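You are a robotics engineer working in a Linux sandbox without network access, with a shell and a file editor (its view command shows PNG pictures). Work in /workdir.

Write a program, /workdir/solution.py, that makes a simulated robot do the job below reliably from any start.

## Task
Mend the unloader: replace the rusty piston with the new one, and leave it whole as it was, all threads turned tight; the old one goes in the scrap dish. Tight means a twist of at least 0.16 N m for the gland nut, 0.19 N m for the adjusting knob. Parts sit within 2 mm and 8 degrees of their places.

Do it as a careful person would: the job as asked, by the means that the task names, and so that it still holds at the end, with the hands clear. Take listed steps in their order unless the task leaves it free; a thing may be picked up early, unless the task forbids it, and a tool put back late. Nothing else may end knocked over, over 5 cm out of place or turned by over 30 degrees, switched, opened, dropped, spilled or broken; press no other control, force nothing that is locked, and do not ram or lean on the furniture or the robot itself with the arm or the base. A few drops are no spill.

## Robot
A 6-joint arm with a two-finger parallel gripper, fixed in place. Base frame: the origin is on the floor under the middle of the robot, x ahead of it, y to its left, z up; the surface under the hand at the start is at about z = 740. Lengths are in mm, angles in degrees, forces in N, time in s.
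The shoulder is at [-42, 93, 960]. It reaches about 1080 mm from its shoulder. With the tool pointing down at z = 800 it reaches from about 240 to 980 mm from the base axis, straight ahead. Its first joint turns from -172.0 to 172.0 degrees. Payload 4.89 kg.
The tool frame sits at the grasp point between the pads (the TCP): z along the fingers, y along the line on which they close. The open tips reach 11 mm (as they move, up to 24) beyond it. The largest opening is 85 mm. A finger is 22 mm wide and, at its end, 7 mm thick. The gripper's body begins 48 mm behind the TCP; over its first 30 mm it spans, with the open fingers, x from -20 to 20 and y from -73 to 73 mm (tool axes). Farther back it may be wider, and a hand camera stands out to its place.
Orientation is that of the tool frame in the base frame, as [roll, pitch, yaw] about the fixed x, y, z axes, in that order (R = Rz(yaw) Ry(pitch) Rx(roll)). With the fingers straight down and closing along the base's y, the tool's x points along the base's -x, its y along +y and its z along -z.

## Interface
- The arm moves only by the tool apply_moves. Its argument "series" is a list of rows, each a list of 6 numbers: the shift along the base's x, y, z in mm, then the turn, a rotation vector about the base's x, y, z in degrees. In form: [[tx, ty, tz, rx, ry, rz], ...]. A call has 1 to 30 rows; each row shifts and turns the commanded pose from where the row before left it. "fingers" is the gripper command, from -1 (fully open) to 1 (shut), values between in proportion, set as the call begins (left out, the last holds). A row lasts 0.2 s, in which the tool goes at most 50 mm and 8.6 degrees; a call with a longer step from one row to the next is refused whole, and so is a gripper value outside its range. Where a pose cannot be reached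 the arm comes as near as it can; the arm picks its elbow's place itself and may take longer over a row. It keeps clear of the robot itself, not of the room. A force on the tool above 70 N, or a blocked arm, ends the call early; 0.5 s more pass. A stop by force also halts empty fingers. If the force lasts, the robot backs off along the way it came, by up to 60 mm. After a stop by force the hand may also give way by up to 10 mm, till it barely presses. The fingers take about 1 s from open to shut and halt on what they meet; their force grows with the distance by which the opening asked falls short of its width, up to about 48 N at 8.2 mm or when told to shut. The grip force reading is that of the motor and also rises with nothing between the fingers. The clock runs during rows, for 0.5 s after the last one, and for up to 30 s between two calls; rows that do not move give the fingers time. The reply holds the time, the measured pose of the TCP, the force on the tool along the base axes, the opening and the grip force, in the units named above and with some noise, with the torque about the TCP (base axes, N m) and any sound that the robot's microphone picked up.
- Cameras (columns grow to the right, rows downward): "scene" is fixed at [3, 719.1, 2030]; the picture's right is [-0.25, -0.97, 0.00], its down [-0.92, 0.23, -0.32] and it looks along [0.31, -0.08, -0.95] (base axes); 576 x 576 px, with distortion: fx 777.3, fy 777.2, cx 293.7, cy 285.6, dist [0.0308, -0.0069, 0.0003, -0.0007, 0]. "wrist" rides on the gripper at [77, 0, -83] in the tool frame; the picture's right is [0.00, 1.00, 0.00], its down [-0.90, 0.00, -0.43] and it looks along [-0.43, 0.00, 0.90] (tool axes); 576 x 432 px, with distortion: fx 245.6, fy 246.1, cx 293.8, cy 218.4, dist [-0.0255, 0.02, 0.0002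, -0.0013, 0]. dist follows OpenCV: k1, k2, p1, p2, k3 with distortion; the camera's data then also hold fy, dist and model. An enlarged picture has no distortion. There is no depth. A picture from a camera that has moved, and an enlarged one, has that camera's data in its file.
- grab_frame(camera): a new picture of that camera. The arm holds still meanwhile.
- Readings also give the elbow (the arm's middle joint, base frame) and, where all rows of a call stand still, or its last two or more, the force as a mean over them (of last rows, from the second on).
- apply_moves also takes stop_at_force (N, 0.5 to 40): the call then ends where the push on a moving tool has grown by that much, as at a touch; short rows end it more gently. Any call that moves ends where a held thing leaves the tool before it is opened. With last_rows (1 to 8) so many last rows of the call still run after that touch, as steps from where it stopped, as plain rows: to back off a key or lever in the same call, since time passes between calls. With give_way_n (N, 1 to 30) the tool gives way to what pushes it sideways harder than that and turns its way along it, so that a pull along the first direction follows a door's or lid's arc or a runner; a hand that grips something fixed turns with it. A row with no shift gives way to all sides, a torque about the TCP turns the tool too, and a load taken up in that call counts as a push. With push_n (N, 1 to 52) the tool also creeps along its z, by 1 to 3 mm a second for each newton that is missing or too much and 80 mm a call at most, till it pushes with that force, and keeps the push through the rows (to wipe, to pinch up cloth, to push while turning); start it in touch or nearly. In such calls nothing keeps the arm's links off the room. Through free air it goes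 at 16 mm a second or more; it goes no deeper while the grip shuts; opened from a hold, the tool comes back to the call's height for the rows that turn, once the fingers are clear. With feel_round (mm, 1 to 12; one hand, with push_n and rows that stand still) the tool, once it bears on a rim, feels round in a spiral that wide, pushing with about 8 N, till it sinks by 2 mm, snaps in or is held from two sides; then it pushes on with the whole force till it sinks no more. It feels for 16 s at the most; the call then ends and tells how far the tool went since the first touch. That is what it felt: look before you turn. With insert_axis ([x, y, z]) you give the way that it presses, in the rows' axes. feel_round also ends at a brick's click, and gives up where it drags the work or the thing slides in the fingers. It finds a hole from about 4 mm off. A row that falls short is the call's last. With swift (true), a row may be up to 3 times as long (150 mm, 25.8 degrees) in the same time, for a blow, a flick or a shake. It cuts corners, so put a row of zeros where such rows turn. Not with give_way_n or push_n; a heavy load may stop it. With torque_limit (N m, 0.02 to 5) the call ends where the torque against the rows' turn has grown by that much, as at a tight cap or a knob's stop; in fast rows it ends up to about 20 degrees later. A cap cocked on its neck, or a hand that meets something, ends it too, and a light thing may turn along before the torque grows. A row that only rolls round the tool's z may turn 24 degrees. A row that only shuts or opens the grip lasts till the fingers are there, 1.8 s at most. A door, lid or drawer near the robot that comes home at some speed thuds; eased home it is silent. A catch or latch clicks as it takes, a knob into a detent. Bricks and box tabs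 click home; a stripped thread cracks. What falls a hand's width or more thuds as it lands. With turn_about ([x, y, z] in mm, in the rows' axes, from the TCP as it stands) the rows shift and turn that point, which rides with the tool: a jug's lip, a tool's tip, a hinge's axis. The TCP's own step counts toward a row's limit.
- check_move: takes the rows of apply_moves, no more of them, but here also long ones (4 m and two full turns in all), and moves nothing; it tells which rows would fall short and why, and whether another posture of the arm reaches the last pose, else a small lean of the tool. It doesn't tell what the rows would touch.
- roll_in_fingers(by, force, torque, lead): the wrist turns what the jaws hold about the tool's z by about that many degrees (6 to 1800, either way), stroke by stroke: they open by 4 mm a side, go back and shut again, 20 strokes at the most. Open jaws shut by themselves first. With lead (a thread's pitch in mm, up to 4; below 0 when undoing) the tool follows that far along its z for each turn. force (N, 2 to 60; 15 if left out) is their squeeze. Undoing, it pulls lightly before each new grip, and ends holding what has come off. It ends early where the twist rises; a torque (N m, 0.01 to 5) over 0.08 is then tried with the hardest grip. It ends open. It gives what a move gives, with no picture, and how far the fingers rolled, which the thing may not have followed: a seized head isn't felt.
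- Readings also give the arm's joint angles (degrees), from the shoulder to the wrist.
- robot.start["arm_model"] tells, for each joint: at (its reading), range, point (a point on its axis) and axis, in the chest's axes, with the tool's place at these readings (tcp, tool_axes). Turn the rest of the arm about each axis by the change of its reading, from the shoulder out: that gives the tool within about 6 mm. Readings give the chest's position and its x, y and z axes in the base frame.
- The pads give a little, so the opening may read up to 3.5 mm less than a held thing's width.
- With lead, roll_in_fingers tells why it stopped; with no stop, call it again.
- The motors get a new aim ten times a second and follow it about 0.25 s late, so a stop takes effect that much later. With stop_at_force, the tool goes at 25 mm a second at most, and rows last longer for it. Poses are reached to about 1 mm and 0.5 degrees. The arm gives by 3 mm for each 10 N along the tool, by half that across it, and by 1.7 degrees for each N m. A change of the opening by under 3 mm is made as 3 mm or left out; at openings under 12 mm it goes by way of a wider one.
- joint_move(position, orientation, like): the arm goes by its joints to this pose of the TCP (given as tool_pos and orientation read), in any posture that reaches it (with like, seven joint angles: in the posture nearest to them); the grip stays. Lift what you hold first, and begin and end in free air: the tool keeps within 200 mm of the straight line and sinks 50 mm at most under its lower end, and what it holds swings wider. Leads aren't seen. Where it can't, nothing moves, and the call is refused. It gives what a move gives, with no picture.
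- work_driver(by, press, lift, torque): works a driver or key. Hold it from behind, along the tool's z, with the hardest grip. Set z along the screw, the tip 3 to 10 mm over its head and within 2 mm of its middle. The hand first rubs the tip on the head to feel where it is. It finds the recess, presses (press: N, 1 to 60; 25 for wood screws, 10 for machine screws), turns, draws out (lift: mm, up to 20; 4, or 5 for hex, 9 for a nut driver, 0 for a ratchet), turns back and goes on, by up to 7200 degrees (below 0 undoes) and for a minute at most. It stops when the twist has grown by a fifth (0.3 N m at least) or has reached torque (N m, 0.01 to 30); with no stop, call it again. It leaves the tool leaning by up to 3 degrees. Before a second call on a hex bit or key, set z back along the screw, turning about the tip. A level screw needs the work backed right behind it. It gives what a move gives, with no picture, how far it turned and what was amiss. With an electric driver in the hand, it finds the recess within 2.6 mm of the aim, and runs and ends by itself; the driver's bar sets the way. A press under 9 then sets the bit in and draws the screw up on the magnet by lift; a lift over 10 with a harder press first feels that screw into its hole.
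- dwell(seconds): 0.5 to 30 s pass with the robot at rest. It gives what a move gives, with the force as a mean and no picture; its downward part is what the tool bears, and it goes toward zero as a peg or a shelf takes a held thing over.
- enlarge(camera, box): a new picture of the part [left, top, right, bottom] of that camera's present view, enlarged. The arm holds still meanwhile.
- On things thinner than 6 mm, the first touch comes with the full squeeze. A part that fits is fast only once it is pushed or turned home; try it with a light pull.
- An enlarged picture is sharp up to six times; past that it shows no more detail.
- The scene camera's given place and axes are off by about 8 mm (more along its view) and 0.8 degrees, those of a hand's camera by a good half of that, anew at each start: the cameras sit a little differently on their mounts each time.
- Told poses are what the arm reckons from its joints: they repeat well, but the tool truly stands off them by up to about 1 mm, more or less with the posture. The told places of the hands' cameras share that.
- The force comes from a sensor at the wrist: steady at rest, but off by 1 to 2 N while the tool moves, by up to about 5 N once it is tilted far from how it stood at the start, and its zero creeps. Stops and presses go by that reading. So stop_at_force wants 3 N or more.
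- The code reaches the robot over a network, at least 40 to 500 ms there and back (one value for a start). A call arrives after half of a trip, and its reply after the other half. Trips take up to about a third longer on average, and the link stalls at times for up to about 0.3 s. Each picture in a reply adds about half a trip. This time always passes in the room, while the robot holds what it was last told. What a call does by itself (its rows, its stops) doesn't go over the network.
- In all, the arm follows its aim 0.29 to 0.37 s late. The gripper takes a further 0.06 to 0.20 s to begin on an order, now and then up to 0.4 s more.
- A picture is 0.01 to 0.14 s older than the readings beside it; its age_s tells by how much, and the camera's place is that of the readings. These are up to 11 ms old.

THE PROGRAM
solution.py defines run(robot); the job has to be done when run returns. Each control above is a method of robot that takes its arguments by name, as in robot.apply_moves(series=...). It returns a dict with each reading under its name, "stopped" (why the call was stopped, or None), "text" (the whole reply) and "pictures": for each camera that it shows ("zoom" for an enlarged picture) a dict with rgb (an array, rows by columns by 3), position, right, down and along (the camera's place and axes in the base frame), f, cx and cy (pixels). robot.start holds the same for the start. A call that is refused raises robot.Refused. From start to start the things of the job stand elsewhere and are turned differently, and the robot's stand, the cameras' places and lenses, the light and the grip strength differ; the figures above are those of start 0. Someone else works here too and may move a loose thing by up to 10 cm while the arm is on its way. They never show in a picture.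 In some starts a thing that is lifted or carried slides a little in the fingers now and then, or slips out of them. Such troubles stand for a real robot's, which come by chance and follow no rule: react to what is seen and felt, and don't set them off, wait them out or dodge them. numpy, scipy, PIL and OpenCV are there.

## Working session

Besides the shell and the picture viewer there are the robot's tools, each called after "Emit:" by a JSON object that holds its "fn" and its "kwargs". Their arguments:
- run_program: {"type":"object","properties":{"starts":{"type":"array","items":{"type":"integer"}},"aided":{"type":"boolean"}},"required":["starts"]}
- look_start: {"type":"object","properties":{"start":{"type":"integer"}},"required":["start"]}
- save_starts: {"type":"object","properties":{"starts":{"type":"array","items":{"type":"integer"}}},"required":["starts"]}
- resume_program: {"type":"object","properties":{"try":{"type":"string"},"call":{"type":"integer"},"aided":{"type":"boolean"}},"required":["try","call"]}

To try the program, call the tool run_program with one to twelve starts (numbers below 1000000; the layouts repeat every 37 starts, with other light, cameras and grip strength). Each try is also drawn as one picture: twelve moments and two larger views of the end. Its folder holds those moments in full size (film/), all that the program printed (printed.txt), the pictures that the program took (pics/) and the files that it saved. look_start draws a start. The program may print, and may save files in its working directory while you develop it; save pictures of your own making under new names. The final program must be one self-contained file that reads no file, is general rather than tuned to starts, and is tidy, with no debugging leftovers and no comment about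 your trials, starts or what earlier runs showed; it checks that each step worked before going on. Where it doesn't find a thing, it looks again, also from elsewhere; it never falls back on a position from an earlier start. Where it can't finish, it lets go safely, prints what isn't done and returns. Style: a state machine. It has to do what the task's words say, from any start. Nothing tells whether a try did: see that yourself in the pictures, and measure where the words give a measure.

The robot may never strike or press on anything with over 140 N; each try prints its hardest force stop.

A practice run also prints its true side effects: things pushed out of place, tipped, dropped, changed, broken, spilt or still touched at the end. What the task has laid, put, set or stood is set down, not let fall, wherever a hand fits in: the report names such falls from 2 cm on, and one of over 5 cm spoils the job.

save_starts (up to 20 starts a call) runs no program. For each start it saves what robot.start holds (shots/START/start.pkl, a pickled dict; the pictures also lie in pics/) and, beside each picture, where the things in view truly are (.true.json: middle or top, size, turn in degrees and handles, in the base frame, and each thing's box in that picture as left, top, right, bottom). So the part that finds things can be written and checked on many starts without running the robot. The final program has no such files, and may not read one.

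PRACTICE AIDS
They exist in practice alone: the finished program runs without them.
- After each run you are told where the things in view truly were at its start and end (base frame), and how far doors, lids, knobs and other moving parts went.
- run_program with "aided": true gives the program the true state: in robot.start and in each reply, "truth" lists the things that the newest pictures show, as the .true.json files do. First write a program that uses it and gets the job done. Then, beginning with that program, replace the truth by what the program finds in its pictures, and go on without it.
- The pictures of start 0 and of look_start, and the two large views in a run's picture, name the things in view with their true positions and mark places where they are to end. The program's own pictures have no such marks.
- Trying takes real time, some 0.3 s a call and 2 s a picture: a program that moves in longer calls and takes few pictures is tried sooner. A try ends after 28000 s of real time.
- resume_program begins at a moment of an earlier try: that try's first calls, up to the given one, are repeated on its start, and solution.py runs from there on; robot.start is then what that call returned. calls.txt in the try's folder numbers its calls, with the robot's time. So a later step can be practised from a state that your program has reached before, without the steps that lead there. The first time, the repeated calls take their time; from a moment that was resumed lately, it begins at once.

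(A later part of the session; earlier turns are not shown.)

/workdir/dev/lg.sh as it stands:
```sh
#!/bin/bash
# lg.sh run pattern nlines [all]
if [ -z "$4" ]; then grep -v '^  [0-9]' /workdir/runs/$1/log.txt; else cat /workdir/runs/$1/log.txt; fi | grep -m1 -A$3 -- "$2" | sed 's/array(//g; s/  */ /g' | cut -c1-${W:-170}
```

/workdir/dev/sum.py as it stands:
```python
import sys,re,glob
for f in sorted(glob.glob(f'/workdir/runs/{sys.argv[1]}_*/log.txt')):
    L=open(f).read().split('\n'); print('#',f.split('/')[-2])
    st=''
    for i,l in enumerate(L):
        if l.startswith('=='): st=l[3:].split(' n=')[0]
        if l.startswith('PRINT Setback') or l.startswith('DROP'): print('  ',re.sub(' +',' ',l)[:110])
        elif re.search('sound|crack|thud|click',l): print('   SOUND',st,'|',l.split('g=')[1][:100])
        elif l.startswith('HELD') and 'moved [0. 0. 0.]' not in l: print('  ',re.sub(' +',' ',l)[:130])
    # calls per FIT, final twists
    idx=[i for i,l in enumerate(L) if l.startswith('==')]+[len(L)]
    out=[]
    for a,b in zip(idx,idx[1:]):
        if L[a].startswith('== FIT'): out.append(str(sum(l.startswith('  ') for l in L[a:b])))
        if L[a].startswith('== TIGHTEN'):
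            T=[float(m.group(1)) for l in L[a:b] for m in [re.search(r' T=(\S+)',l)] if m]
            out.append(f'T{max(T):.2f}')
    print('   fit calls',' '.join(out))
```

Emit:
{"fn": "run_program", "kwargs": {"starts": [74,76,77,79,83,84,86,90,91,93], "aided": true}}

```text
start 74: the program ran to its end; ended at 1088 s after 504 calls; force stops 0; side effects: none; picture: runs/032_start74/film.png
truly, at the start (base frame, mm): new piston middle [495.0, 595.0, 790.0], turned -90.0 degrees; adjusting knob middle [455.0, 730.0, 853.0], turned -90.0 degrees; scrap top [304.0, 699.0, 744.0], turned 103.0 degrees; swivel castor middle [389.0, 386.0, 790.0], turned -90.0 degrees; quick coupler middle [389.0, 297.0, 775.0], turned -90.0 degrees; height spacer middle [389.0, 343.0, 764.0], turned -90.0 degrees; quick coupler middle [389.0, 251.0, 775.0], turned -90.0 degrees; yellow nozzle middle [341.0, 343.0, 757.0], turned -90.0 degrees; green nozzle middle [341.0, 389.0, 757.0], turned -90.0 degrees; spray bar middle [522.0, 195.0, 777.0], turned -90.0 degrees; jet strainer middle [341.0, 297.0, 756.0], turned -90.0 degrees; jet strainer middle [341.0, 251.0, 756.0], turned -90.0 degrees; broom leaflet middle [704.0, 195.0, 873.0], turned -90.0 degrees; valve leaflet middle [703.0, 672.0, 873.0], turned -72.0 degrees
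truly, at the end (base frame, mm): adjusting knob middle [455.0, 730.0, 853.0], turned 163.0 degrees; rusty piston middle [305.0, 698.0, 750.0], turned 16.0 degrees; scrap top [304.0, 698.0, 744.0], turned 103.0 degrees; scrap dish middle [304.0, 698.0, 752.0], turned 103.0 degrees; swivel castor middle [389.0, 386.0, 790.0], turned -90.0 degrees; green nozzle middle [341.0, 389.0, 757.0], turned -90.0 degrees; yellow nozzle middle [341.0, 343.0, 757.0], turned -90.0 degrees; height spacer middle [389.0, 343.0, 764.0], turned -90.0 degrees
The unloader is mended.

start 76: the program ran to its end; ended at 1049 s after 506 calls; force stops 0; side effects: none; picture: runs/032_start76/film.png
truly, at the start (base frame, mm): new piston middle [495.0, 595.0, 790.0], turned -90.0 degrees; adjusting knob middle [455.0, 730.0, 853.0], turned -90.0 degrees; scrap top [474.0, 496.0, 744.0], turned -149.0 degrees; swivel castor middle [389.0, 386.0, 790.0], turned -90.0 degrees; scrap dish middle [474.0, 496.0, 752.0], turned -149.0 degrees; green nozzle middle [341.0, 389.0, 757.0], turned -90.0 degrees; height spacer middle [389.0, 343.0, 764.0], turned -90.0 degrees; quick coupler middle [389.0, 297.0, 775.0], turned -90.0 degrees; yellow nozzle middle [341.0, 343.0, 757.0], turned -90.0 degrees; jet strainer middle [341.0, 297.0, 756.0], turned -90.0 degrees; quick coupler middle [389.0, 251.0, 775.0], turned -90.0 degrees; jet strainer middle [341.0, 251.0, 756.0], turned -90.0 degrees; spray bar middle [522.0, 195.0, 777.0], turned -90.0 degrees; broom leaflet middle [704.0, 195.0, 873.0], turned -90.0 degrees
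truly, at the end (base frame, mm): adjusting knob middle [455.0, 730.0, 853.0], turned 164.0 degrees; rusty piston middle [472.0, 495.0, 750.0], turned -65.0 degrees; scrap top [474.0, 496.0, 744.0], turned -149.0 degrees; swivel castor middle [389.0, 386.0, 790.0], turned -90.0 degrees; scrap dish middle [474.0, 496.0, 752.0], turned -149.0 degrees; height spacer middle [389.0, 343.0, 764.0], turned -90.0 degrees; green nozzle middle [341.0, 389.0, 757.0], turned -90.0 degrees; quick coupler middle [389.0, 297.0, 775.0], turned -90.0 degrees; yellow nozzle middle [341.0, 343.0, 757.0], turned -90.0 degrees; quick coupler middle [389.0, 251.0, 775.0], turned -90.0 degrees; jet strainer middle [341.0, 297.0, 756.0], turned -90.0 degrees; spray bar middle [522.0, 195.0, 777.0], turned -90.0 degrees; broom leaflet middle [704.0, 195.0, 873.0], turned -90.0 degrees
truly, parts that move: service kit box right front ear turns from 90 (shut) to 0 (open) degrees: -0 at the start, -0 to -0 on the way, -0 at the end
The unloader is mended.

start 77: the program ran to its end; ended at 1226 s after 503 calls; force stops 0; side effects: none; picture: runs/032_start77/film.png
truly, at the start (base frame, mm): new piston middle [545.0, -545.0, 790.0], turned 180.0 degrees; adjusting knob middle [680.0, -505.0, 853.0], turned 180.0 degrees; scrap top [480.0, -403.0, 744.0], turned 175.0 degrees; scrap dish middle [480.0, -403.0, 752.0], turned 175.0 degrees; green nozzle middle [339.0, -391.0, 757.0], turned -180.0 degrees; swivel castor middle [336.0, -439.0, 790.0], turned -180.0 degrees; yellow nozzle middle [293.0, -391.0, 757.0], turned -180.0 degrees
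truly, at the end (base frame, mm): adjusting knob middle [680.0, -505.0, 853.0], turned 76.0 degrees; rusty piston middle [477.0, -403.0, 750.0], turned -92.0 degrees; scrap top [480.0, -403.0, 744.0], turned 175.0 degrees; swivel castor middle [336.0, -439.0, 790.0], turned -180.0 degrees; scrap dish middle [480.0, -403.0, 752.0], turned 175.0 degrees; green nozzle middle [339.0, -391.0, 757.0], turned -180.0 degrees; height spacer middle [293.0, -439.0, 764.0], turned -180.0 degrees; yellow nozzle middle [293.0, -391.0, 757.0], turned -180.0 degrees; quick coupler middle [247.0, -439.0, 775.0], turned -180.0 degrees; jet strainer middle [247.0, -391.0, 756.0], turned 180.0 degrees; quick coupler middle [201.0, -439.0, 775.0], turned 180.0 degrees; valve leaflet middle [604.0, -708.0, 873.0], turned 169.0 degrees
truly, parts that move: service kit box right front ear turns from 90 (shut) to 0 (open) degrees: -0 at the start, -0 to -0 on the way, -0 at the end; service kit box right side turns from 90 (shut) to 0 (open) degrees: 0 at the start, 0 to 0 on the way, 0 at the end; service kit box right back ear turns from 90 (shut) to 0 (open) degrees: 0 at the start, 0 to 0 on the way, 0 at the end
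The unloader is mended.

start 79: the program ran to its end; ended at 1224 s after 548 calls; force stops 0; side effects: none; picture: runs/032_start79/film.png
truly, at the start (base frame, mm): new piston middle [495.0, -595.0, 790.0], turned 180.0 degrees; adjusting knob middle [630.0, -555.0, 853.0], turned 180.0 degrees; scrap top [442.0, -467.0, 744.0], turned -142.0 degrees; swivel castor middle [286.0, -489.0, 790.0], turned -180.0 degrees; scrap dish middle [442.0, -467.0, 752.0], turned -142.0 degrees; green nozzle middle [289.0, -441.0, 757.0], turned -180.0 degrees; yellow nozzle middle [243.0, -441.0, 757.0], turned -180.0 degrees; height spacer middle [243.0, -489.0, 764.0], turned -180.0 degrees; jet strainer middle [197.0, -441.0, 756.0], turned 180.0 degrees; quick coupler middle [197.0, -489.0, 775.0], turned -180.0 degrees
truly, at the end (base frame, mm): adjusting knob middle [630.0, -555.0, 853.0], turned -50.0 degrees; rusty piston middle [445.0, -473.0, 750.0], turned -50.0 degrees; scrap top [442.0, -467.0, 744.0], turned -142.0 degrees; swivel castor middle [286.0, -489.0, 790.0], turned -180.0 degrees; scrap dish middle [442.0, -467.0, 752.0], turned -142.0 degrees; green nozzle middle [289.0, -441.0, 757.0], turned -180.0 degrees; height spacer middle [243.0, -489.0, 764.0], turned -180.0 degrees; yellow nozzle middle [243.0, -441.0, 757.0], turned -180.0 degrees; quick coupler middle [197.0, -489.0, 775.0], turned -180.0 degrees; jet strainer middle [197.0, -441.0, 756.0], turned 180.0 degrees; quick coupler middle [151.0, -489.0, 775.0], turned 180.0 degrees; valve leaflet middle [579.0, -770.0, 873.0], turned 170.0 degrees; jet strainer middle [151.0, -441.0, 756.0], turned 180.0 degrees
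truly, parts that move: service kit box right front ear turns from 90 (shut) to 0 (open) degrees: -0 at the start, -0 to -0 on the way, -0 at the end; service kit box right side turns from 90 (shut) to 0 (open) degrees: 0 at the start, 0 to 0 on the way, 0 at the end; service kit box right lid wing turns from 90 (shut) to 0 (open) degrees: 0 at the start, 0 to 0 on the way, 0 at the end; service kit box front wall turns from 90 (shut) to 0 (open) degrees: -0 at the start, -0 to -0 on the way, -0 at the end; service kit box wall top turns from 90 (shut) to 0 (open) degrees: -0 at the start, -0 to -0 on the way, -0 at the end; service kit box inner wall turns from 90 (shut) to 0 (open) degrees: 0 at the start, 0 to 0 on the way, 0 at the end
The unloader is mended.

start 83: the program ran to its end; ended at 1167 s after 514 calls; force stops 0; side effects: none; picture: runs/032_start83/film.png
truly, at the start (base frame, mm): new piston middle [672.0, 170.0, 790.0], turned -45.0 degrees; adjusting knob middle [548.0, 237.0, 853.0], turned -45.0 degrees; scrap top [743.0, 111.0, 744.0], turned 24.0 degrees; grease tin middle [233.0, 438.0, 749.0], turned -45.0 degrees; nozzle pack middle [311.0, 516.0, 749.0], turned 45.0 degrees; service kit box right side middle [180.0, 521.0, 741.0], turned to 0.0 degrees (shut 90.0, open 0.0); service kit box right front ear middle [113.0, 454.0, 741.0], turned to -0.0 degrees (shut 90.0, open 0.0); service kit box right back ear middle [244.0, 585.0, 741.0], turned to 0.0 degrees (shut 90.0, open 0.0); service kit box middle [103.0, 598.0, 741.0], turned -45.0 degrees; service kit box right lid wing middle [301.0, 656.0, 741.0], turned to 0.0 degrees (shut 90.0, open 0.0); service kit box front wall middle [38.0, 533.0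, 741.0], turned to -0.0 degrees (shut 90.0, open 0.0); service kit box back wall middle [168.0, 663.0, 741.0], turned to -0.0 degrees (shut 90.0, open 0.0); service kit box lid middle [229.0, 724.0, 741.0], turned to -0.0 degrees (shut 90.0, open 0.0)
truly, at the end (base frame, mm): adjusting knob middle [548.0, 237.0, 853.0], turned 105.0 degrees; rusty piston middle [745.0, 112.0, 750.0], turned 125.0 degrees; scrap top [743.0, 111.0, 744.0], turned 24.0 degrees; swivel castor middle [745.0, -53.0, 790.0], turned -45.0 degrees; scrap dish middle [743.0, 111.0, 752.0], turned 24.0 degrees; green nozzle middle [709.0, -85.0, 757.0], turned -45.0 degrees; height spacer middle [775.0, -83.0, 764.0], turned -45.0 degrees; yellow nozzle middle [741.0, -117.0, 757.0], turned -45.0 degrees; quick coupler middle [808.0, -116.0, 775.0], turned -45.0 degrees; valve leaflet middle [806.0, 370.0, 873.0], turned -52.0 degrees; jet strainer middle [774.0, -150.0, 756.0], turned -45.0 degrees; quick coupler middle [840.0, -149.0, 775.0], turned -45.0 degrees; jet strainer middle [806.0, -182.0, 756.0], turned -45.0 degrees
truly, parts that move: service kit box right side turns from 90 (shut) to 0 (open) degrees: 0 at the start, 0 to 0 on the way, 0 at the end; service kit box right front ear turns from 90 (shut) to 0 (open) degrees: -0 at the start, -0 to -0 on the way, -0 at the end; service kit box right back ear turns from 90 (shut) to 0 (open) degrees: 0 at the start, 0 to 0 on the way, 0 at the end; service kit box right lid wing turns from 90 (shut) to 0 (open) degrees: 0 at the start, 0 to 0 on the way, 0 at the end; service kit box front wall turns from 90 (shut) to 0 (open) degrees: -0 at the start, -0 to -0 on the way, -0 at the end; service kit box back wall turns from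 90 (shut) to 0 (open) degrees: -0 at the start, -0 to -0 on the way, -0 at the end; service kit box lid turns from 90 (shut) to 0 (open) degrees: -0 at the start, -0 to -0 on the way, -0 at the end
The unloader is mended.

start 84: the program ran to its end; ended at 1170 s after 547 calls; force stops 0; side effects: none; picture: runs/032_start84/film.png
truly, at the start (base frame, mm): new piston middle [595.0, -545.0, 790.0], turned 180.0 degrees; adjusting knob middle [730.0, -505.0, 853.0], turned 180.0 degrees; scrap top [637.0, -356.0, 744.0], turned -166.0 degrees; swivel castor middle [386.0, -439.0, 790.0], turned -180.0 degrees; green nozzle middle [389.0, -391.0, 757.0], turned -180.0 degrees; yellow nozzle middle [343.0, -391.0, 757.0], turned -180.0 degrees; height spacer middle [343.0, -439.0, 764.0], turned -180.0 degrees; quick coupler middle [297.0, -439.0, 775.0], turned -180.0 degrees; jet strainer middle [297.0, -391.0, 756.0], turned 180.0 degrees; scrap dish middle [637.0, -356.0, 752.0], turned -166.0 degrees; quick coupler middle [251.0, -439.0, 775.0], turned 180.0 degrees; jet strainer middle [251.0, -391.0, 756.0], turned 180.0 degrees
truly, at the end (base frame, mm): new piston middle [730.0, -505.0, 843.0], turned -171.0 degrees; spring washer middle [495.0, -405.0, 744.0], turned -170.0 degrees; valve spring middle [506.0, -465.0, 755.0], turned 171.0 degrees; spring washer middle [615.0, -465.0, 744.0], turned 177.0 degrees; gland nut middle [477.0, -339.0, 754.0], turned 33.0 degrees; adjusting knob middle [778.0, -330.0, 783.0], turned -38.0 degrees; rusty piston middle [635.0, -356.0, 750.0], turned -72.0 degrees; scrap top [637.0, -356.0, 744.0], turned -166.0 degrees; swivel castor middle [386.0, -439.0, 790.0], turned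 -180.0 degrees; green nozzle middle [389.0, -391.0, 757.0], turned -180.0 degrees; yellow nozzle middle [343.0, -391.0, 757.0], turned -180.0 degrees; height spacer middle [343.0, -439.0, 764.0], turned -180.0 degrees; quick coupler middle [297.0, -439.0, 775.0], turned -180.0 degrees; jet strainer middle [297.0, -391.0, 756.0], turned 180.0 degrees; scrap dish middle [637.0, -356.0, 752.0], turned -166.0 degrees; quick coupler middle [251.0, -439.0, 775.0], turned 180.0 degrees
truly, parts that move: service kit box right front ear turns from 90 (shut) to 0 (open) degrees: -0 at the start, -0 to -0 on the way, -0 at the end; service kit box right side turns from 90 (shut) to 0 (open) degrees: 0 at the start, 0 to 0 on the way, 0 at the end
Cannot go on: too many tries to fit the gland nut.
Not done: fit the gland nut; fit the lower washer; fit the valve spring; fit the top washe

start 86: the program ran to its end; ended at 1278 s after 544 calls; force stops 0; side effects: none; picture: runs/032_start86/film.png
truly, at the start (base frame, mm): new piston middle [545.0, -545.0, 790.0], turned 180.0 degrees; adjusting knob middle [680.0, -505.0, 853.0], turned 180.0 degrees; scrap top [508.0, -367.0, 744.0], turned -78.0 degrees; swivel castor middle [336.0, -439.0, 790.0], turned -180.0 degrees; quick coupler middle [247.0, -439.0, 775.0], turned -180.0 degrees; quick coupler middle [201.0, -439.0, 775.0], turned 180.0 degrees; yellow nozzle middle [293.0, -391.0, 757.0], turned -180.0 degrees; height spacer middle [293.0, -439.0, 764.0], turned -180.0 degrees; green nozzle middle [339.0, -391.0, 757.0], turned -180.0 degrees; jet strainer middle [247.0, -391.0, 756.0], turned 180.0 degrees; jet strainer middle [201.0, -391.0, 756.0], turned 180.0 degrees;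 spray bar middle [145.0, -572.0, 777.0], turned -180.0 degrees; scrap dish middle [508.0, -367.0, 752.0], turned -78.0 degrees
truly, at the end (base frame, mm): adjusting knob middle [680.0, -505.0, 853.0], turned 74.0 degrees; rusty piston middle [508.0, -366.0, 750.0], turned -165.0 degrees; scrap top [508.0, -367.0, 744.0], turned -78.0 degrees; scrap dish middle [508.0, -367.0, 752.0], turned -78.0 degrees; swivel castor middle [336.0, -439.0, 790.0], turned -180.0 degrees; green nozzle middle [339.0, -391.0, 757.0], turned -180.0 degrees; yellow nozzle middle [293.0, -391.0, 757.0], turned -180.0 degrees; height spacer middle [293.0, -439.0, 764.0], turned -180.0 degrees; quick coupler middle [247.0, -439.0, 775.0], turned -180.0 degrees
truly, parts that move: service kit box right front ear turns from 90 (shut) to 0 (open) degrees: -0 at the start, -0 to -0 on the way, -0 at the end; service kit box right side turns from 90 (shut) to 0 (open) degrees: 0 at the start, 0 to 0 on the way, 0 at the end
The unloader is mended.

start 90: the program ran to its end; ended at 1085 s after 512 calls; force stops 0; side effects: none; picture: runs/032_start90/film.png
truly, at the start (base frame, mm): new piston middle [495.0, 595.0, 790.0], turned -90.0 degrees; adjusting knob middle [455.0, 730.0, 853.0], turned -90.0 degrees; scrap top [312.0, 702.0, 744.0], turned 84.0 degrees
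truly, at the end (base frame, mm): adjusting knob middle [455.0, 730.0, 853.0], turned 161.0 degrees; rusty piston middle [313.0, 702.0, 750.0], turned -2.0 degrees; scrap top [312.0, 702.0, 744.0], turned 84.0 degrees; swivel castor middle [389.0, 386.0, 790.0], turned -90.0 degrees; scrap dish middle [312.0, 702.0, 752.0], turned 84.0 degrees; green nozzle middle [341.0, 389.0, 757.0], turned -90.0 degrees; yellow nozzle middle [341.0, 343.0, 757.0], turned -90.0 degrees; height spacer middle [389.0, 343.0, 764.0], turned -90.0 degrees
The unloader is mended.

start 91: the program ran to its end; ended at 1195 s after 506 calls; force stops 0; side effects: none; picture: runs/032_start91/film.png
truly, at the start (base frame, mm): new piston middle [545.0, -545.0, 790.0], turned 180.0 degrees; adjusting knob middle [680.0, -505.0, 853.0], turned 180.0 degrees; scrap top [494.0, -442.0, 744.0], turned 36.0 degrees; quick coupler middle [201.0, -439.0, 775.0], turned 180.0 degrees; quick coupler middle [247.0, -439.0, 775.0], turned -180.0 degrees; spray bar middle [145.0, -572.0, 777.0], turned -180.0 degrees; jet strainer middle [201.0, -391.0, 756.0], turned 180.0 degrees; swivel castor middle [336.0, -439.0, 790.0], turned -180.0 degrees; jet strainer middle [247.0, -391.0, 756.0], turned 180.0 degrees; height spacer middle [293.0, -439.0, 764.0], turned -180.0 degrees; yellow nozzle middle [293.0, -391.0, 757.0], turned -180.0 degrees; broom leaflet middle [145.0, -754.0, 873.0], turned 180.0 degrees; green nozzle middle [339.0, -391.0, 757.0], turned -180.0 degrees
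truly, at the end (base frame, mm): adjusting knob middle [680.0, -505.0, 853.0], turned 77.0 degrees; rusty piston middle [493.0, -443.0, 750.0], turned -51.0 degrees; scrap top [494.0, -442.0, 744.0], turned 36.0 degrees; swivel castor middle [336.0, -439.0, 790.0], turned -180.0 degrees; scrap dish middle [494.0, -442.0, 752.0], turned 36.0 degrees; green nozzle middle [339.0, -391.0, 757.0], turned -180.0 degrees; height spacer middle [293.0, -439.0, 764.0], turned -180.0 degrees; yellow nozzle middle [293.0, -391.0, 757.0], turned -180.0 degrees; quick coupler middle [247.0, -439.0, 775.0], turned -180.0 degrees; jet strainer middle [247.0, -391.0, 756.0], turned 180.0 degrees; quick coupler middle [201.0, -439.0, 775.0], turned 180.0 degrees; jet strainer middle [201.0, -391.0, 756.0], turned 180.0 degrees; valve leaflet middle [708.0, -713.0, 873.0], turned -174.0 degrees
truly, parts that move: service kit box right front ear turns from 90 (shut) to 0 (open) degrees: -0 at the start, -0 to -0 on the way, -0 at the end; service kit box right side turns from 90 (shut) to 0 (open) degrees: 0 at the start, 0 to 0 on the way, 0 at the end; service kit box right back ear turns from 90 (shut) to 0 (open) degrees: 0 at the start, 0 to 0 on the way, 0 at the end
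The unloader is mended.

start 93: the program ran to its end; ended at 1097 s after 507 calls; force stops 0; side effects: none; picture: runs/032_start93/film.png
truly, at the start (base frame, mm): new piston middle [495.0, 595.0, 790.0], turned -90.0 degrees; adjusting knob middle [455.0, 730.0, 853.0], turned -90.0 degrees; scrap top [447.0, 513.0, 744.0], turned -176.0 degrees
truly, at the end (base frame, mm): adjusting knob middle [455.0, 730.0, 853.0], turned 47.0 degrees; rusty piston middle [449.0, 514.0, 750.0], turned 97.0 degrees; scrap top [447.0, 513.0, 744.0], turned -176.0 degrees; swivel castor middle [389.0, 386.0, 790.0], turned -90.0 degrees; scrap dish middle [447.0, 513.0, 752.0], turned -176.0 degrees; green nozzle middle [341.0, 389.0, 757.0], turned -90.0 degrees; height spacer middle [389.0, 343.0, 764.0], turned -90.0 degrees; quick coupler middle [389.0, 297.0, 775.0], turned -90.0 degrees; yellow nozzle middle [341.0, 343.0, 757.0], turned -90.0 degrees; jet strainer middle [341.0, 297.0, 756.0], turned -90.0 degrees; quick coupler middle [389.0, 251.0, 775.0], turned -90.0 degrees; spray bar middle [522.0, 195.0, 777.0], turned -90.0 degrees
The unloader is mended.
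```

```bash
cd /workdir && python3 dev/sum.py 032 && W=170 bash dev/lg.sh 032_start84 "== PICK fit the gland nut" 140
```

```text
# 032_start74
   fit calls 12 7 T0.26 11 11 11 7 T0.30
# 032_start76
   fit calls 12 7 T0.26 11 11 11 7 T0.31
# 032_start77
   fit calls 12 7 T0.26 11 11 11 7 T0.31
# 032_start79
   PRINT Setback in PICK: the valve spring is not where it was.
   HELD 474 adjusting knob moved [ 0. 0. -3.9] mid=[ 629.6 -555.5 951.6] lean=0 err=[-0.4 -0.5 0.6] tilt=0
   fit calls 12 7 T0.27 11 11 11 7 T0.32
# 032_start83
   HELD 145 valve spring moved [ 0. 0. -25.] mid=[547.1 236.7 901.2] lean=0 err=[ -0.9 -0.3 -24.8] tilt=0
   PRINT Setback in PARK: the valve spring did not come down on the bench.
   HELD 387 valve spring moved [ 0. 0. -25.8] mid=[502.3 72.4 901.4] lean=0 err=[ -0.7 0.4 -25.6] tilt=0
   fit calls 12 7 T0.25 11 10 11 7 T0.29
# 032_start84
   SOUND PARK park the lower washer | 0.2 heard: thud | stopped in row 11: the held thing left the tool; the commanded pose is now the mea
   PRINT Setback in PARK: it slipped out of the fingers.
   PRINT Setback in LIFT: it slipped out of the fingers.
   HELD 392 gland nut moved [0. 0. 2.8] mid=[ 470.6 -320.1 787.8] lean=0 err=[ 0.6 -0.1 -4.2] tilt=180
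   HELD 434 gland nut moved [-10.2 7.9 -6.8] mid=[ 462.4 -315. 776.6] lean=24 err=[ -5.6 4. -11.4] tilt=180
   HELD 476 gland nut moved [-10.3 8.1 -7.1] mid=[ 462.2 -315.3 776.2] lean=24 err=[ -5.8 4.7 -11.8] tilt=180
   HELD 518 gland nut moved [-9.4 7.3 -5.2] mid=[ 464. -315.8 778. ] lean=24 err=[ -5. 4.2 -10. ] tilt=179
   HELD 539 gland nut moved [ 0. 0. -4.] mid=[ 481.6 -332.1 784.6] lean=90 err=[ 0.6 -0.1 0.6] tilt=87
   fit calls 12
# 032_start86
   PRINT Setback in PICK: the valve spring is not where it was.
   HELD 413 valve spring moved [ 0. 0. -24.6] mid=[ 671.1 -413.2 901.7] lean=0 err=[ -0.9 0.8 -24.3] tilt=0
   fit calls 12 7 T0.28 11 10 11 7 T0.31
# 032_start90
   HELD 234 rusty piston moved [ 0. 0. -2.] mid=[312. 700.4 809. ] lean=77 err=[ 0. 0.4 -2. ] tilt=77
   fit calls 12 7 T0.25 11 11 11 8 T0.33
# 032_start91
   fit calls 12 7 T0.25 11 11 11 7 T0.30
# 032_start93
   HELD 237 rusty piston moved [ 0. 0. -11.1] mid=[454.7 731.4 898. ] lean=0 err=[-0.3 1.4 1. ] tilt=0
   fit calls 12 7 T0.25 11 11 11 7 T0.30
== PICK fit the gland nut n=312 t=612.4
PLAN [ 482.2 -332.8 770.6] yaw-home=0 tilt=0.0 (27, 47.0, 12, np.float64(796.6875))
SEE 317 gland nut True 0.45 mid=[ 482.1 -333. 749.6] lean=0 err=[ 0.1 -0. 0.6] tilt=0
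== LIFT fit the gland nut n=320 t=629.4
PRINT Setback in LIFT: it slipped out of the fingers.
== SEARCH fit the gland nut n=324 t=639.2
REST [ 481.9 -333.1 873.3] 12.5s
SEE 332 gland nut False 0.05 mid=[ 459.2 -357. 750.1] lean=83 err=[ 6.2 17. 1.1] tilt=180
SEE 336 gland nut False 0.09 mid=[ 729.7 -504.3 843.3] lean=0 err=[ 276.7 -130.3 94.3] tilt=180
DISH ([ 635.9, -356.5, 740.1]), 15) [([637.0, -356.0, 744.0], -166.0)]
CHANGES [[ 451.9, -374.5]), [ 755.9, -528.5]), [ 623.9, -374.5]), [ 627.9, -338.5]), [ 659.9, -364.5]), [ 591.9, -344.5])] truth []
REST [ 451.9 -374.5 740.1] 12.0s
SEE 354 gland nut True 0.31 mid=[ 452.5 -373.9 746.2] lean=180 err=[-0.5 0.1 -2.8] tilt=180
== PICK fit the gland nut n=354 t=700.8
PLAN [ 467.6 -373.5 764.4] yaw-home=44 tilt=55.0 (27, 47.0, 12, np.float64(796.4927538069071))
REST [ 452.5 -373.9 749.6] 1.7s
SEE 359 gland nut True 0.29 mid=[ 452.2 -373.3 749.6] lean=180 err=[-0.8 0.7 0.6] tilt=180
== LIFT fit the gland nut n=364 t=735.0
HELD 367 gland nut moved [0. 0. 0.] mid=[ 451.5 -373.1 920. ] lean=180 err=[-0.5 -0.1 0. ] tilt=180
== PARK fit the gland nut n=367 t=743.6
PLAN [ 470.2 -323.3 771.7] yaw-home=0 tilt=-35.0 ([ 481.9, -332.5, 740.1]),)
HELD 371 gland nut moved [0. 0. 0.] mid=[ 482.4 -331.9 786.6] lean=90 err=[0.4 0.1 1.6] tilt=88
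REST [ 482.3 -332.4 755.4] 1.6s
SEE 377 gland nut True 0.38 mid=[ 488.1 -337.2 755.5] lean=90 err=[ 5.1 -4.2 -0.5] tilt=90
== PICK fit the gland nut n=377 t=765.9
PLAN [ 480.1 -330.9 767.6] yaw-home=-0 tilt=-35.0 (27, 47.0, np.float64(12.0), np.float64(810.789896002629))
REST [ 488.1 -337.2 755.5] 1.8s
SEE 382 gland nut True 0.38 mid=[ 487.9 -337. 755.5] lean=90 err=[ 4.9 -4. -0.5] tilt=90
== LIFT fit the gland nut n=385 t=784.5
HELD 388 gland nut moved [0. 0. 0.] mid=[ 488.8 -337.4 921.5] lean=90 err=[ 5.8 -4.4 -0.5] tilt=90
== PARK fit the gland nut n=388 t=792.9
PLAN [ 479.9 -328.3 762.7] yaw-home=0 tilt=54.7 ([ 469.9, -320.5, 740.1]),)
HELD 392 gland nut moved [0. 0. 2.8] mid=[ 470.6 -320.1 787.8] lean=0 err=[ 0.6 -0.1 -4.2] tilt=180
REST [ 469.8 -320.4 749.6] 1.2s
SEE 398 gland nut True 0.31 mid=[ 469.4 -320.3 749.6] lean=180 err=[-0.6 0.7 0.6] tilt=180
== PICK fit the gland nut n=398 t=815.2
PLAN [ 481.3 -329.6 764.4] yaw-home=0 tilt=55.0 (27, 47.0, 12, np.float64(796.4927538069071))
SEE 403 gland nut True 0.30 mid=[ 469.6 -320.4 749.6] lean=180 err=[-0.4 0.6 0.6] tilt=180
== LIFT fit the gland nut n=406 t=832.4
HELD 409 gland nut moved [0. 0. 0.] mid=[ 469.7 -320.5 921.4] lean=180 err=[-0.3 0.5 0.4] tilt=180
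== PARK fit the gland nut n=409 t=841.0
PLAN [ 470.8 -323.7 770.2] yaw-home=0 tilt=-34.8 ([ 481.9, -332.5, 740.1]),)
HELD 413 gland nut moved [0. 0. 0.] mid=[ 482.4 -332.5 788.2] lean=90 err=[-0.6 0.5 -0.8] tilt=90
REST [ 482. -332.3 755.4] 1.3s
SEE 419 gland nut True 0.33 mid=[ 480.8 -340.6 755.5] lean=90 err=[ 2.8 -1.6 1.5] tilt=90
== PICK fit the gland nut n=419 t=863.3
PLAN [ 472.8 -334.3 767.3] yaw-home=1 tilt=-35.0 (27, 47.0, np.float64(12.0), np.float64(811.0549551263109))
REST [ 480.8 -340.6 755.5] 1.9s
SEE 424 gland nut True 0.33 mid=[ 480.8 -341.3 755.5] lean=90 err=[ 2.8 -2.3 1.5] tilt=90
== LIFT fit the gland nut n=427 t=882.0
HELD 430 gland nut moved [0. 0. 0.] mid=[ 481. -340.8 921.9] lean=90 err=[ 3. -2.8 1.9] tilt=90
== PARK fit the gland nut n=430 t=890.3
PLAN [ 479.1 -327.7 762.6] yaw-home=0 tilt=55.0 ([ 469.9, -320.5, 740.1]),)
HELD 434 gland nut moved [-10.2 7.9 -6.8] mid=[ 462.4 -315. 776.6] lean=24 err=[ -5.6 4. -11.4] tilt=180
REST [ 469.8 -320.3 749.6] 1.4s
SEE 440 gland nut True 0.37 mid=[ 473.1 -323.2 749.6] lean=180 err=[-0.9 0.8 0.6] tilt=180
== PICK fit the gland nut n=440 t=914.5
PLAN [ 485. -332.6 764.4] yaw-home=0 tilt=55.0 (27, 47.0, 12, np.float64(796.4927538069071))
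SEE 445 gland nut True 0.30 mid=[ 473.1 -322.7 749.6] lean=180 err=[-0.9 1.3 0.6] tilt=180
== LIFT fit the gland nut n=448 t=932.4
HELD 451 gland nut moved [0. 0. 0.] mid=[ 473.1 -322.3 920.8] lean=180 err=[-0.9 0.7 -0.2] tilt=180
== PARK fit the gland nut n=451 t=941.0
PLAN [ 470.5 -323.5 770.9] yaw-home=0 tilt=-35.0 ([ 481.9, -332.5, 740.1]),)
HELD 455 gland nut moved [0. 0. 0.] mid=[ 482.1 -332.2 787.9] lean=90 err=[-0.9 0.8 -1.1] tilt=90
REST [ 482. -332.5 755.6] 2.0s
SEE 461 gland nut True 0.30 mid=[ 485. -334.9 755.5] lean=90 err=[ 3. -1.9 1.5] tilt=90
== PICK fit the gland nut n=461 t=963.7
PLAN [ 476.9 -328.7 767.3] yaw-home=1 tilt=-35.0 (27, 47.0, np.float64(12.0), np.float64(811.0577335051861))
REST [ 485. -334.9 755.5] 1.6s
SEE 466 gland nut True 0.31 mid=[ 485.4 -335.5 755.5] lean=90 err=[ 3.4 -2.5 1.5] tilt=90
== LIFT fit the gland nut n=469 t=982.4
HELD 472 gland nut moved [0. 0. 0.] mid=[ 485.3 -335.8 922. ] lean=90 err=[ 3.3 -2.8 2. ] tilt=90
== PARK fit the gland nut n=472 t=990.8
PLAN [ 478.7 -327.4 762.6] yaw-home=0 tilt=55.0 ([ 469.9, -320.5, 740.1]),)
HELD 476 gland nut moved [-10.3 8.1 -7.1] mid=[ 462.2 -315.3 776.2] lean=24 err=[ -5.8 4.7 -11.8] tilt=180
REST [ 469.6 -320.9 749.6] 2.1s
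SEE 482 gland nut True 0.37 mid=[ 472.9 -323.5 749.6] lean=180 err=[-0.1 0.5 0.6] tilt=180
== PICK fit the gland nut n=482 t=1015.1
PLAN [ 484.9 -332.8 764.4] yaw-home=0 tilt=55.0 (27, 47.0, 12, np.float64(796.4927538069071))
SEE 487 gland nut True 0.30 mid=[ 472.8 -323.3 749.6] lean=180 err=[-0.2 0.7 0.6] tilt=180
== LIFT fit the gland nut n=490 t=1033.2
HELD 493 gland nut moved [0. 0. 0.] mid=[ 472.8 -323.2 920.6] lean=180 err=[-0.2 0.8 -0.4] tilt=180
== PARK fit the gland nut n=493 t=1041.8
PLAN [ 470.2 -323.3 771. ] yaw-home=0 tilt=-35.0 ([ 481.9, -332.5, 740.1]),)
HELD 497 gland nut moved [0. 0. 0.] mid=[ 482.2 -332.4 787.5] lean=90 err=[ 0.2 0.6 -0.5] tilt=90
REST [ 482.5 -332.7 755.6] 1.9s
SEE 503 gland nut True 0.32 mid=[ 485.5 -335. 755.5] lean=90 err=[ 2.5 -2. 1.5] tilt=90
== PICK fit the gland nut n=503 t=1064.8
PLAN [ 477.5 -328.7 767.4] yaw-home=-0 tilt=-35.0 (27, 47.0, np.float64(12.0), np.float64(811.0520140579262))
REST [ 485.5 -335. 755.5] 1.3s
SEE 508 gland nut True 0.31 mid=[ 486. -335.2 755.5] lean=90 err=[ 3. -2.2 1.5] tilt=90
== LIFT fit the gland nut n=511 t=1083.4
HELD 514 gland nut moved [0. 0. 0.] mid=[ 485.9 -335. 922.1] lean=90 err=[ 2.9 -2. 2.1] tilt=90
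== PARK fit the gland nut n=514 t=1091.8
PLAN [ 479. -327.6 762.6] yaw-home=0 tilt=55.0 ([ 469.9, -320.5, 740.1]),)
HELD 518 gland nut moved [-9.4 7.3 -5.2] mid=[ 464. -315.8 778. ] lean=24 err=[ -5. 4.2 -10. ] tilt=179
REST [ 470.1 -320.9 749.6] 1.1s
SEE 524 gland nut True 0.36 mid=[ 473.4 -323.7 749.6] lean=180 err=[-0.6 0.3 0.6] tilt=180
== PICK fit the gland nut n=524 t=1115.8
PLAN [ 485.4 -333.1 764.4] yaw-home=0 tilt=55.0 (27, 47.0, 12, np.float64(796.4927538069071))
SEE 529 gland nut True 0.31 mid=[ 473.3 -323.3 749.6] lean=180 err=[-0.7 0.7 0.6] tilt=180
== LIFT fit the gland nut n=532 t=1133.5
HELD 535 gland nut moved [0. 0. 0.] mid=[ 473.3 -322.7 920.6] lean=180 err=[-0.7 0.3 -0.4] tilt=180
== PARK fit the gland nut n=535 t=1142.0
PLAN [ 470.2 -323.3 770.6] yaw-home=0 tilt=-35.0 ([ 481.9, -332.5, 740.1]),)
HELD 539 gland nut moved [ 0. 0. -4.] mid=[ 481.6 -332.1 784.6] lean=90 err=[ 0.6 -0.1 0.6] tilt=87
REST [ 482. -332.3 755.6] 1.3s
SEE 545 gland nut True 0.34 mid=[ 480.7 -340.5 755.5] lean=90 err=[ 3.7 -1.5 1.5] tilt=90
== PICK fit the gland nut n=545 t=1164.4
PRINT Cannot go on: too many tries to fit the gland nut.
== WITHDRAW fit the gland nut n=545 t=1164.4
PRINT Not done: fit the gland nut; fit the lower washer; fit the valve spring; fit the top washer; fit the adjusting knob.
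```

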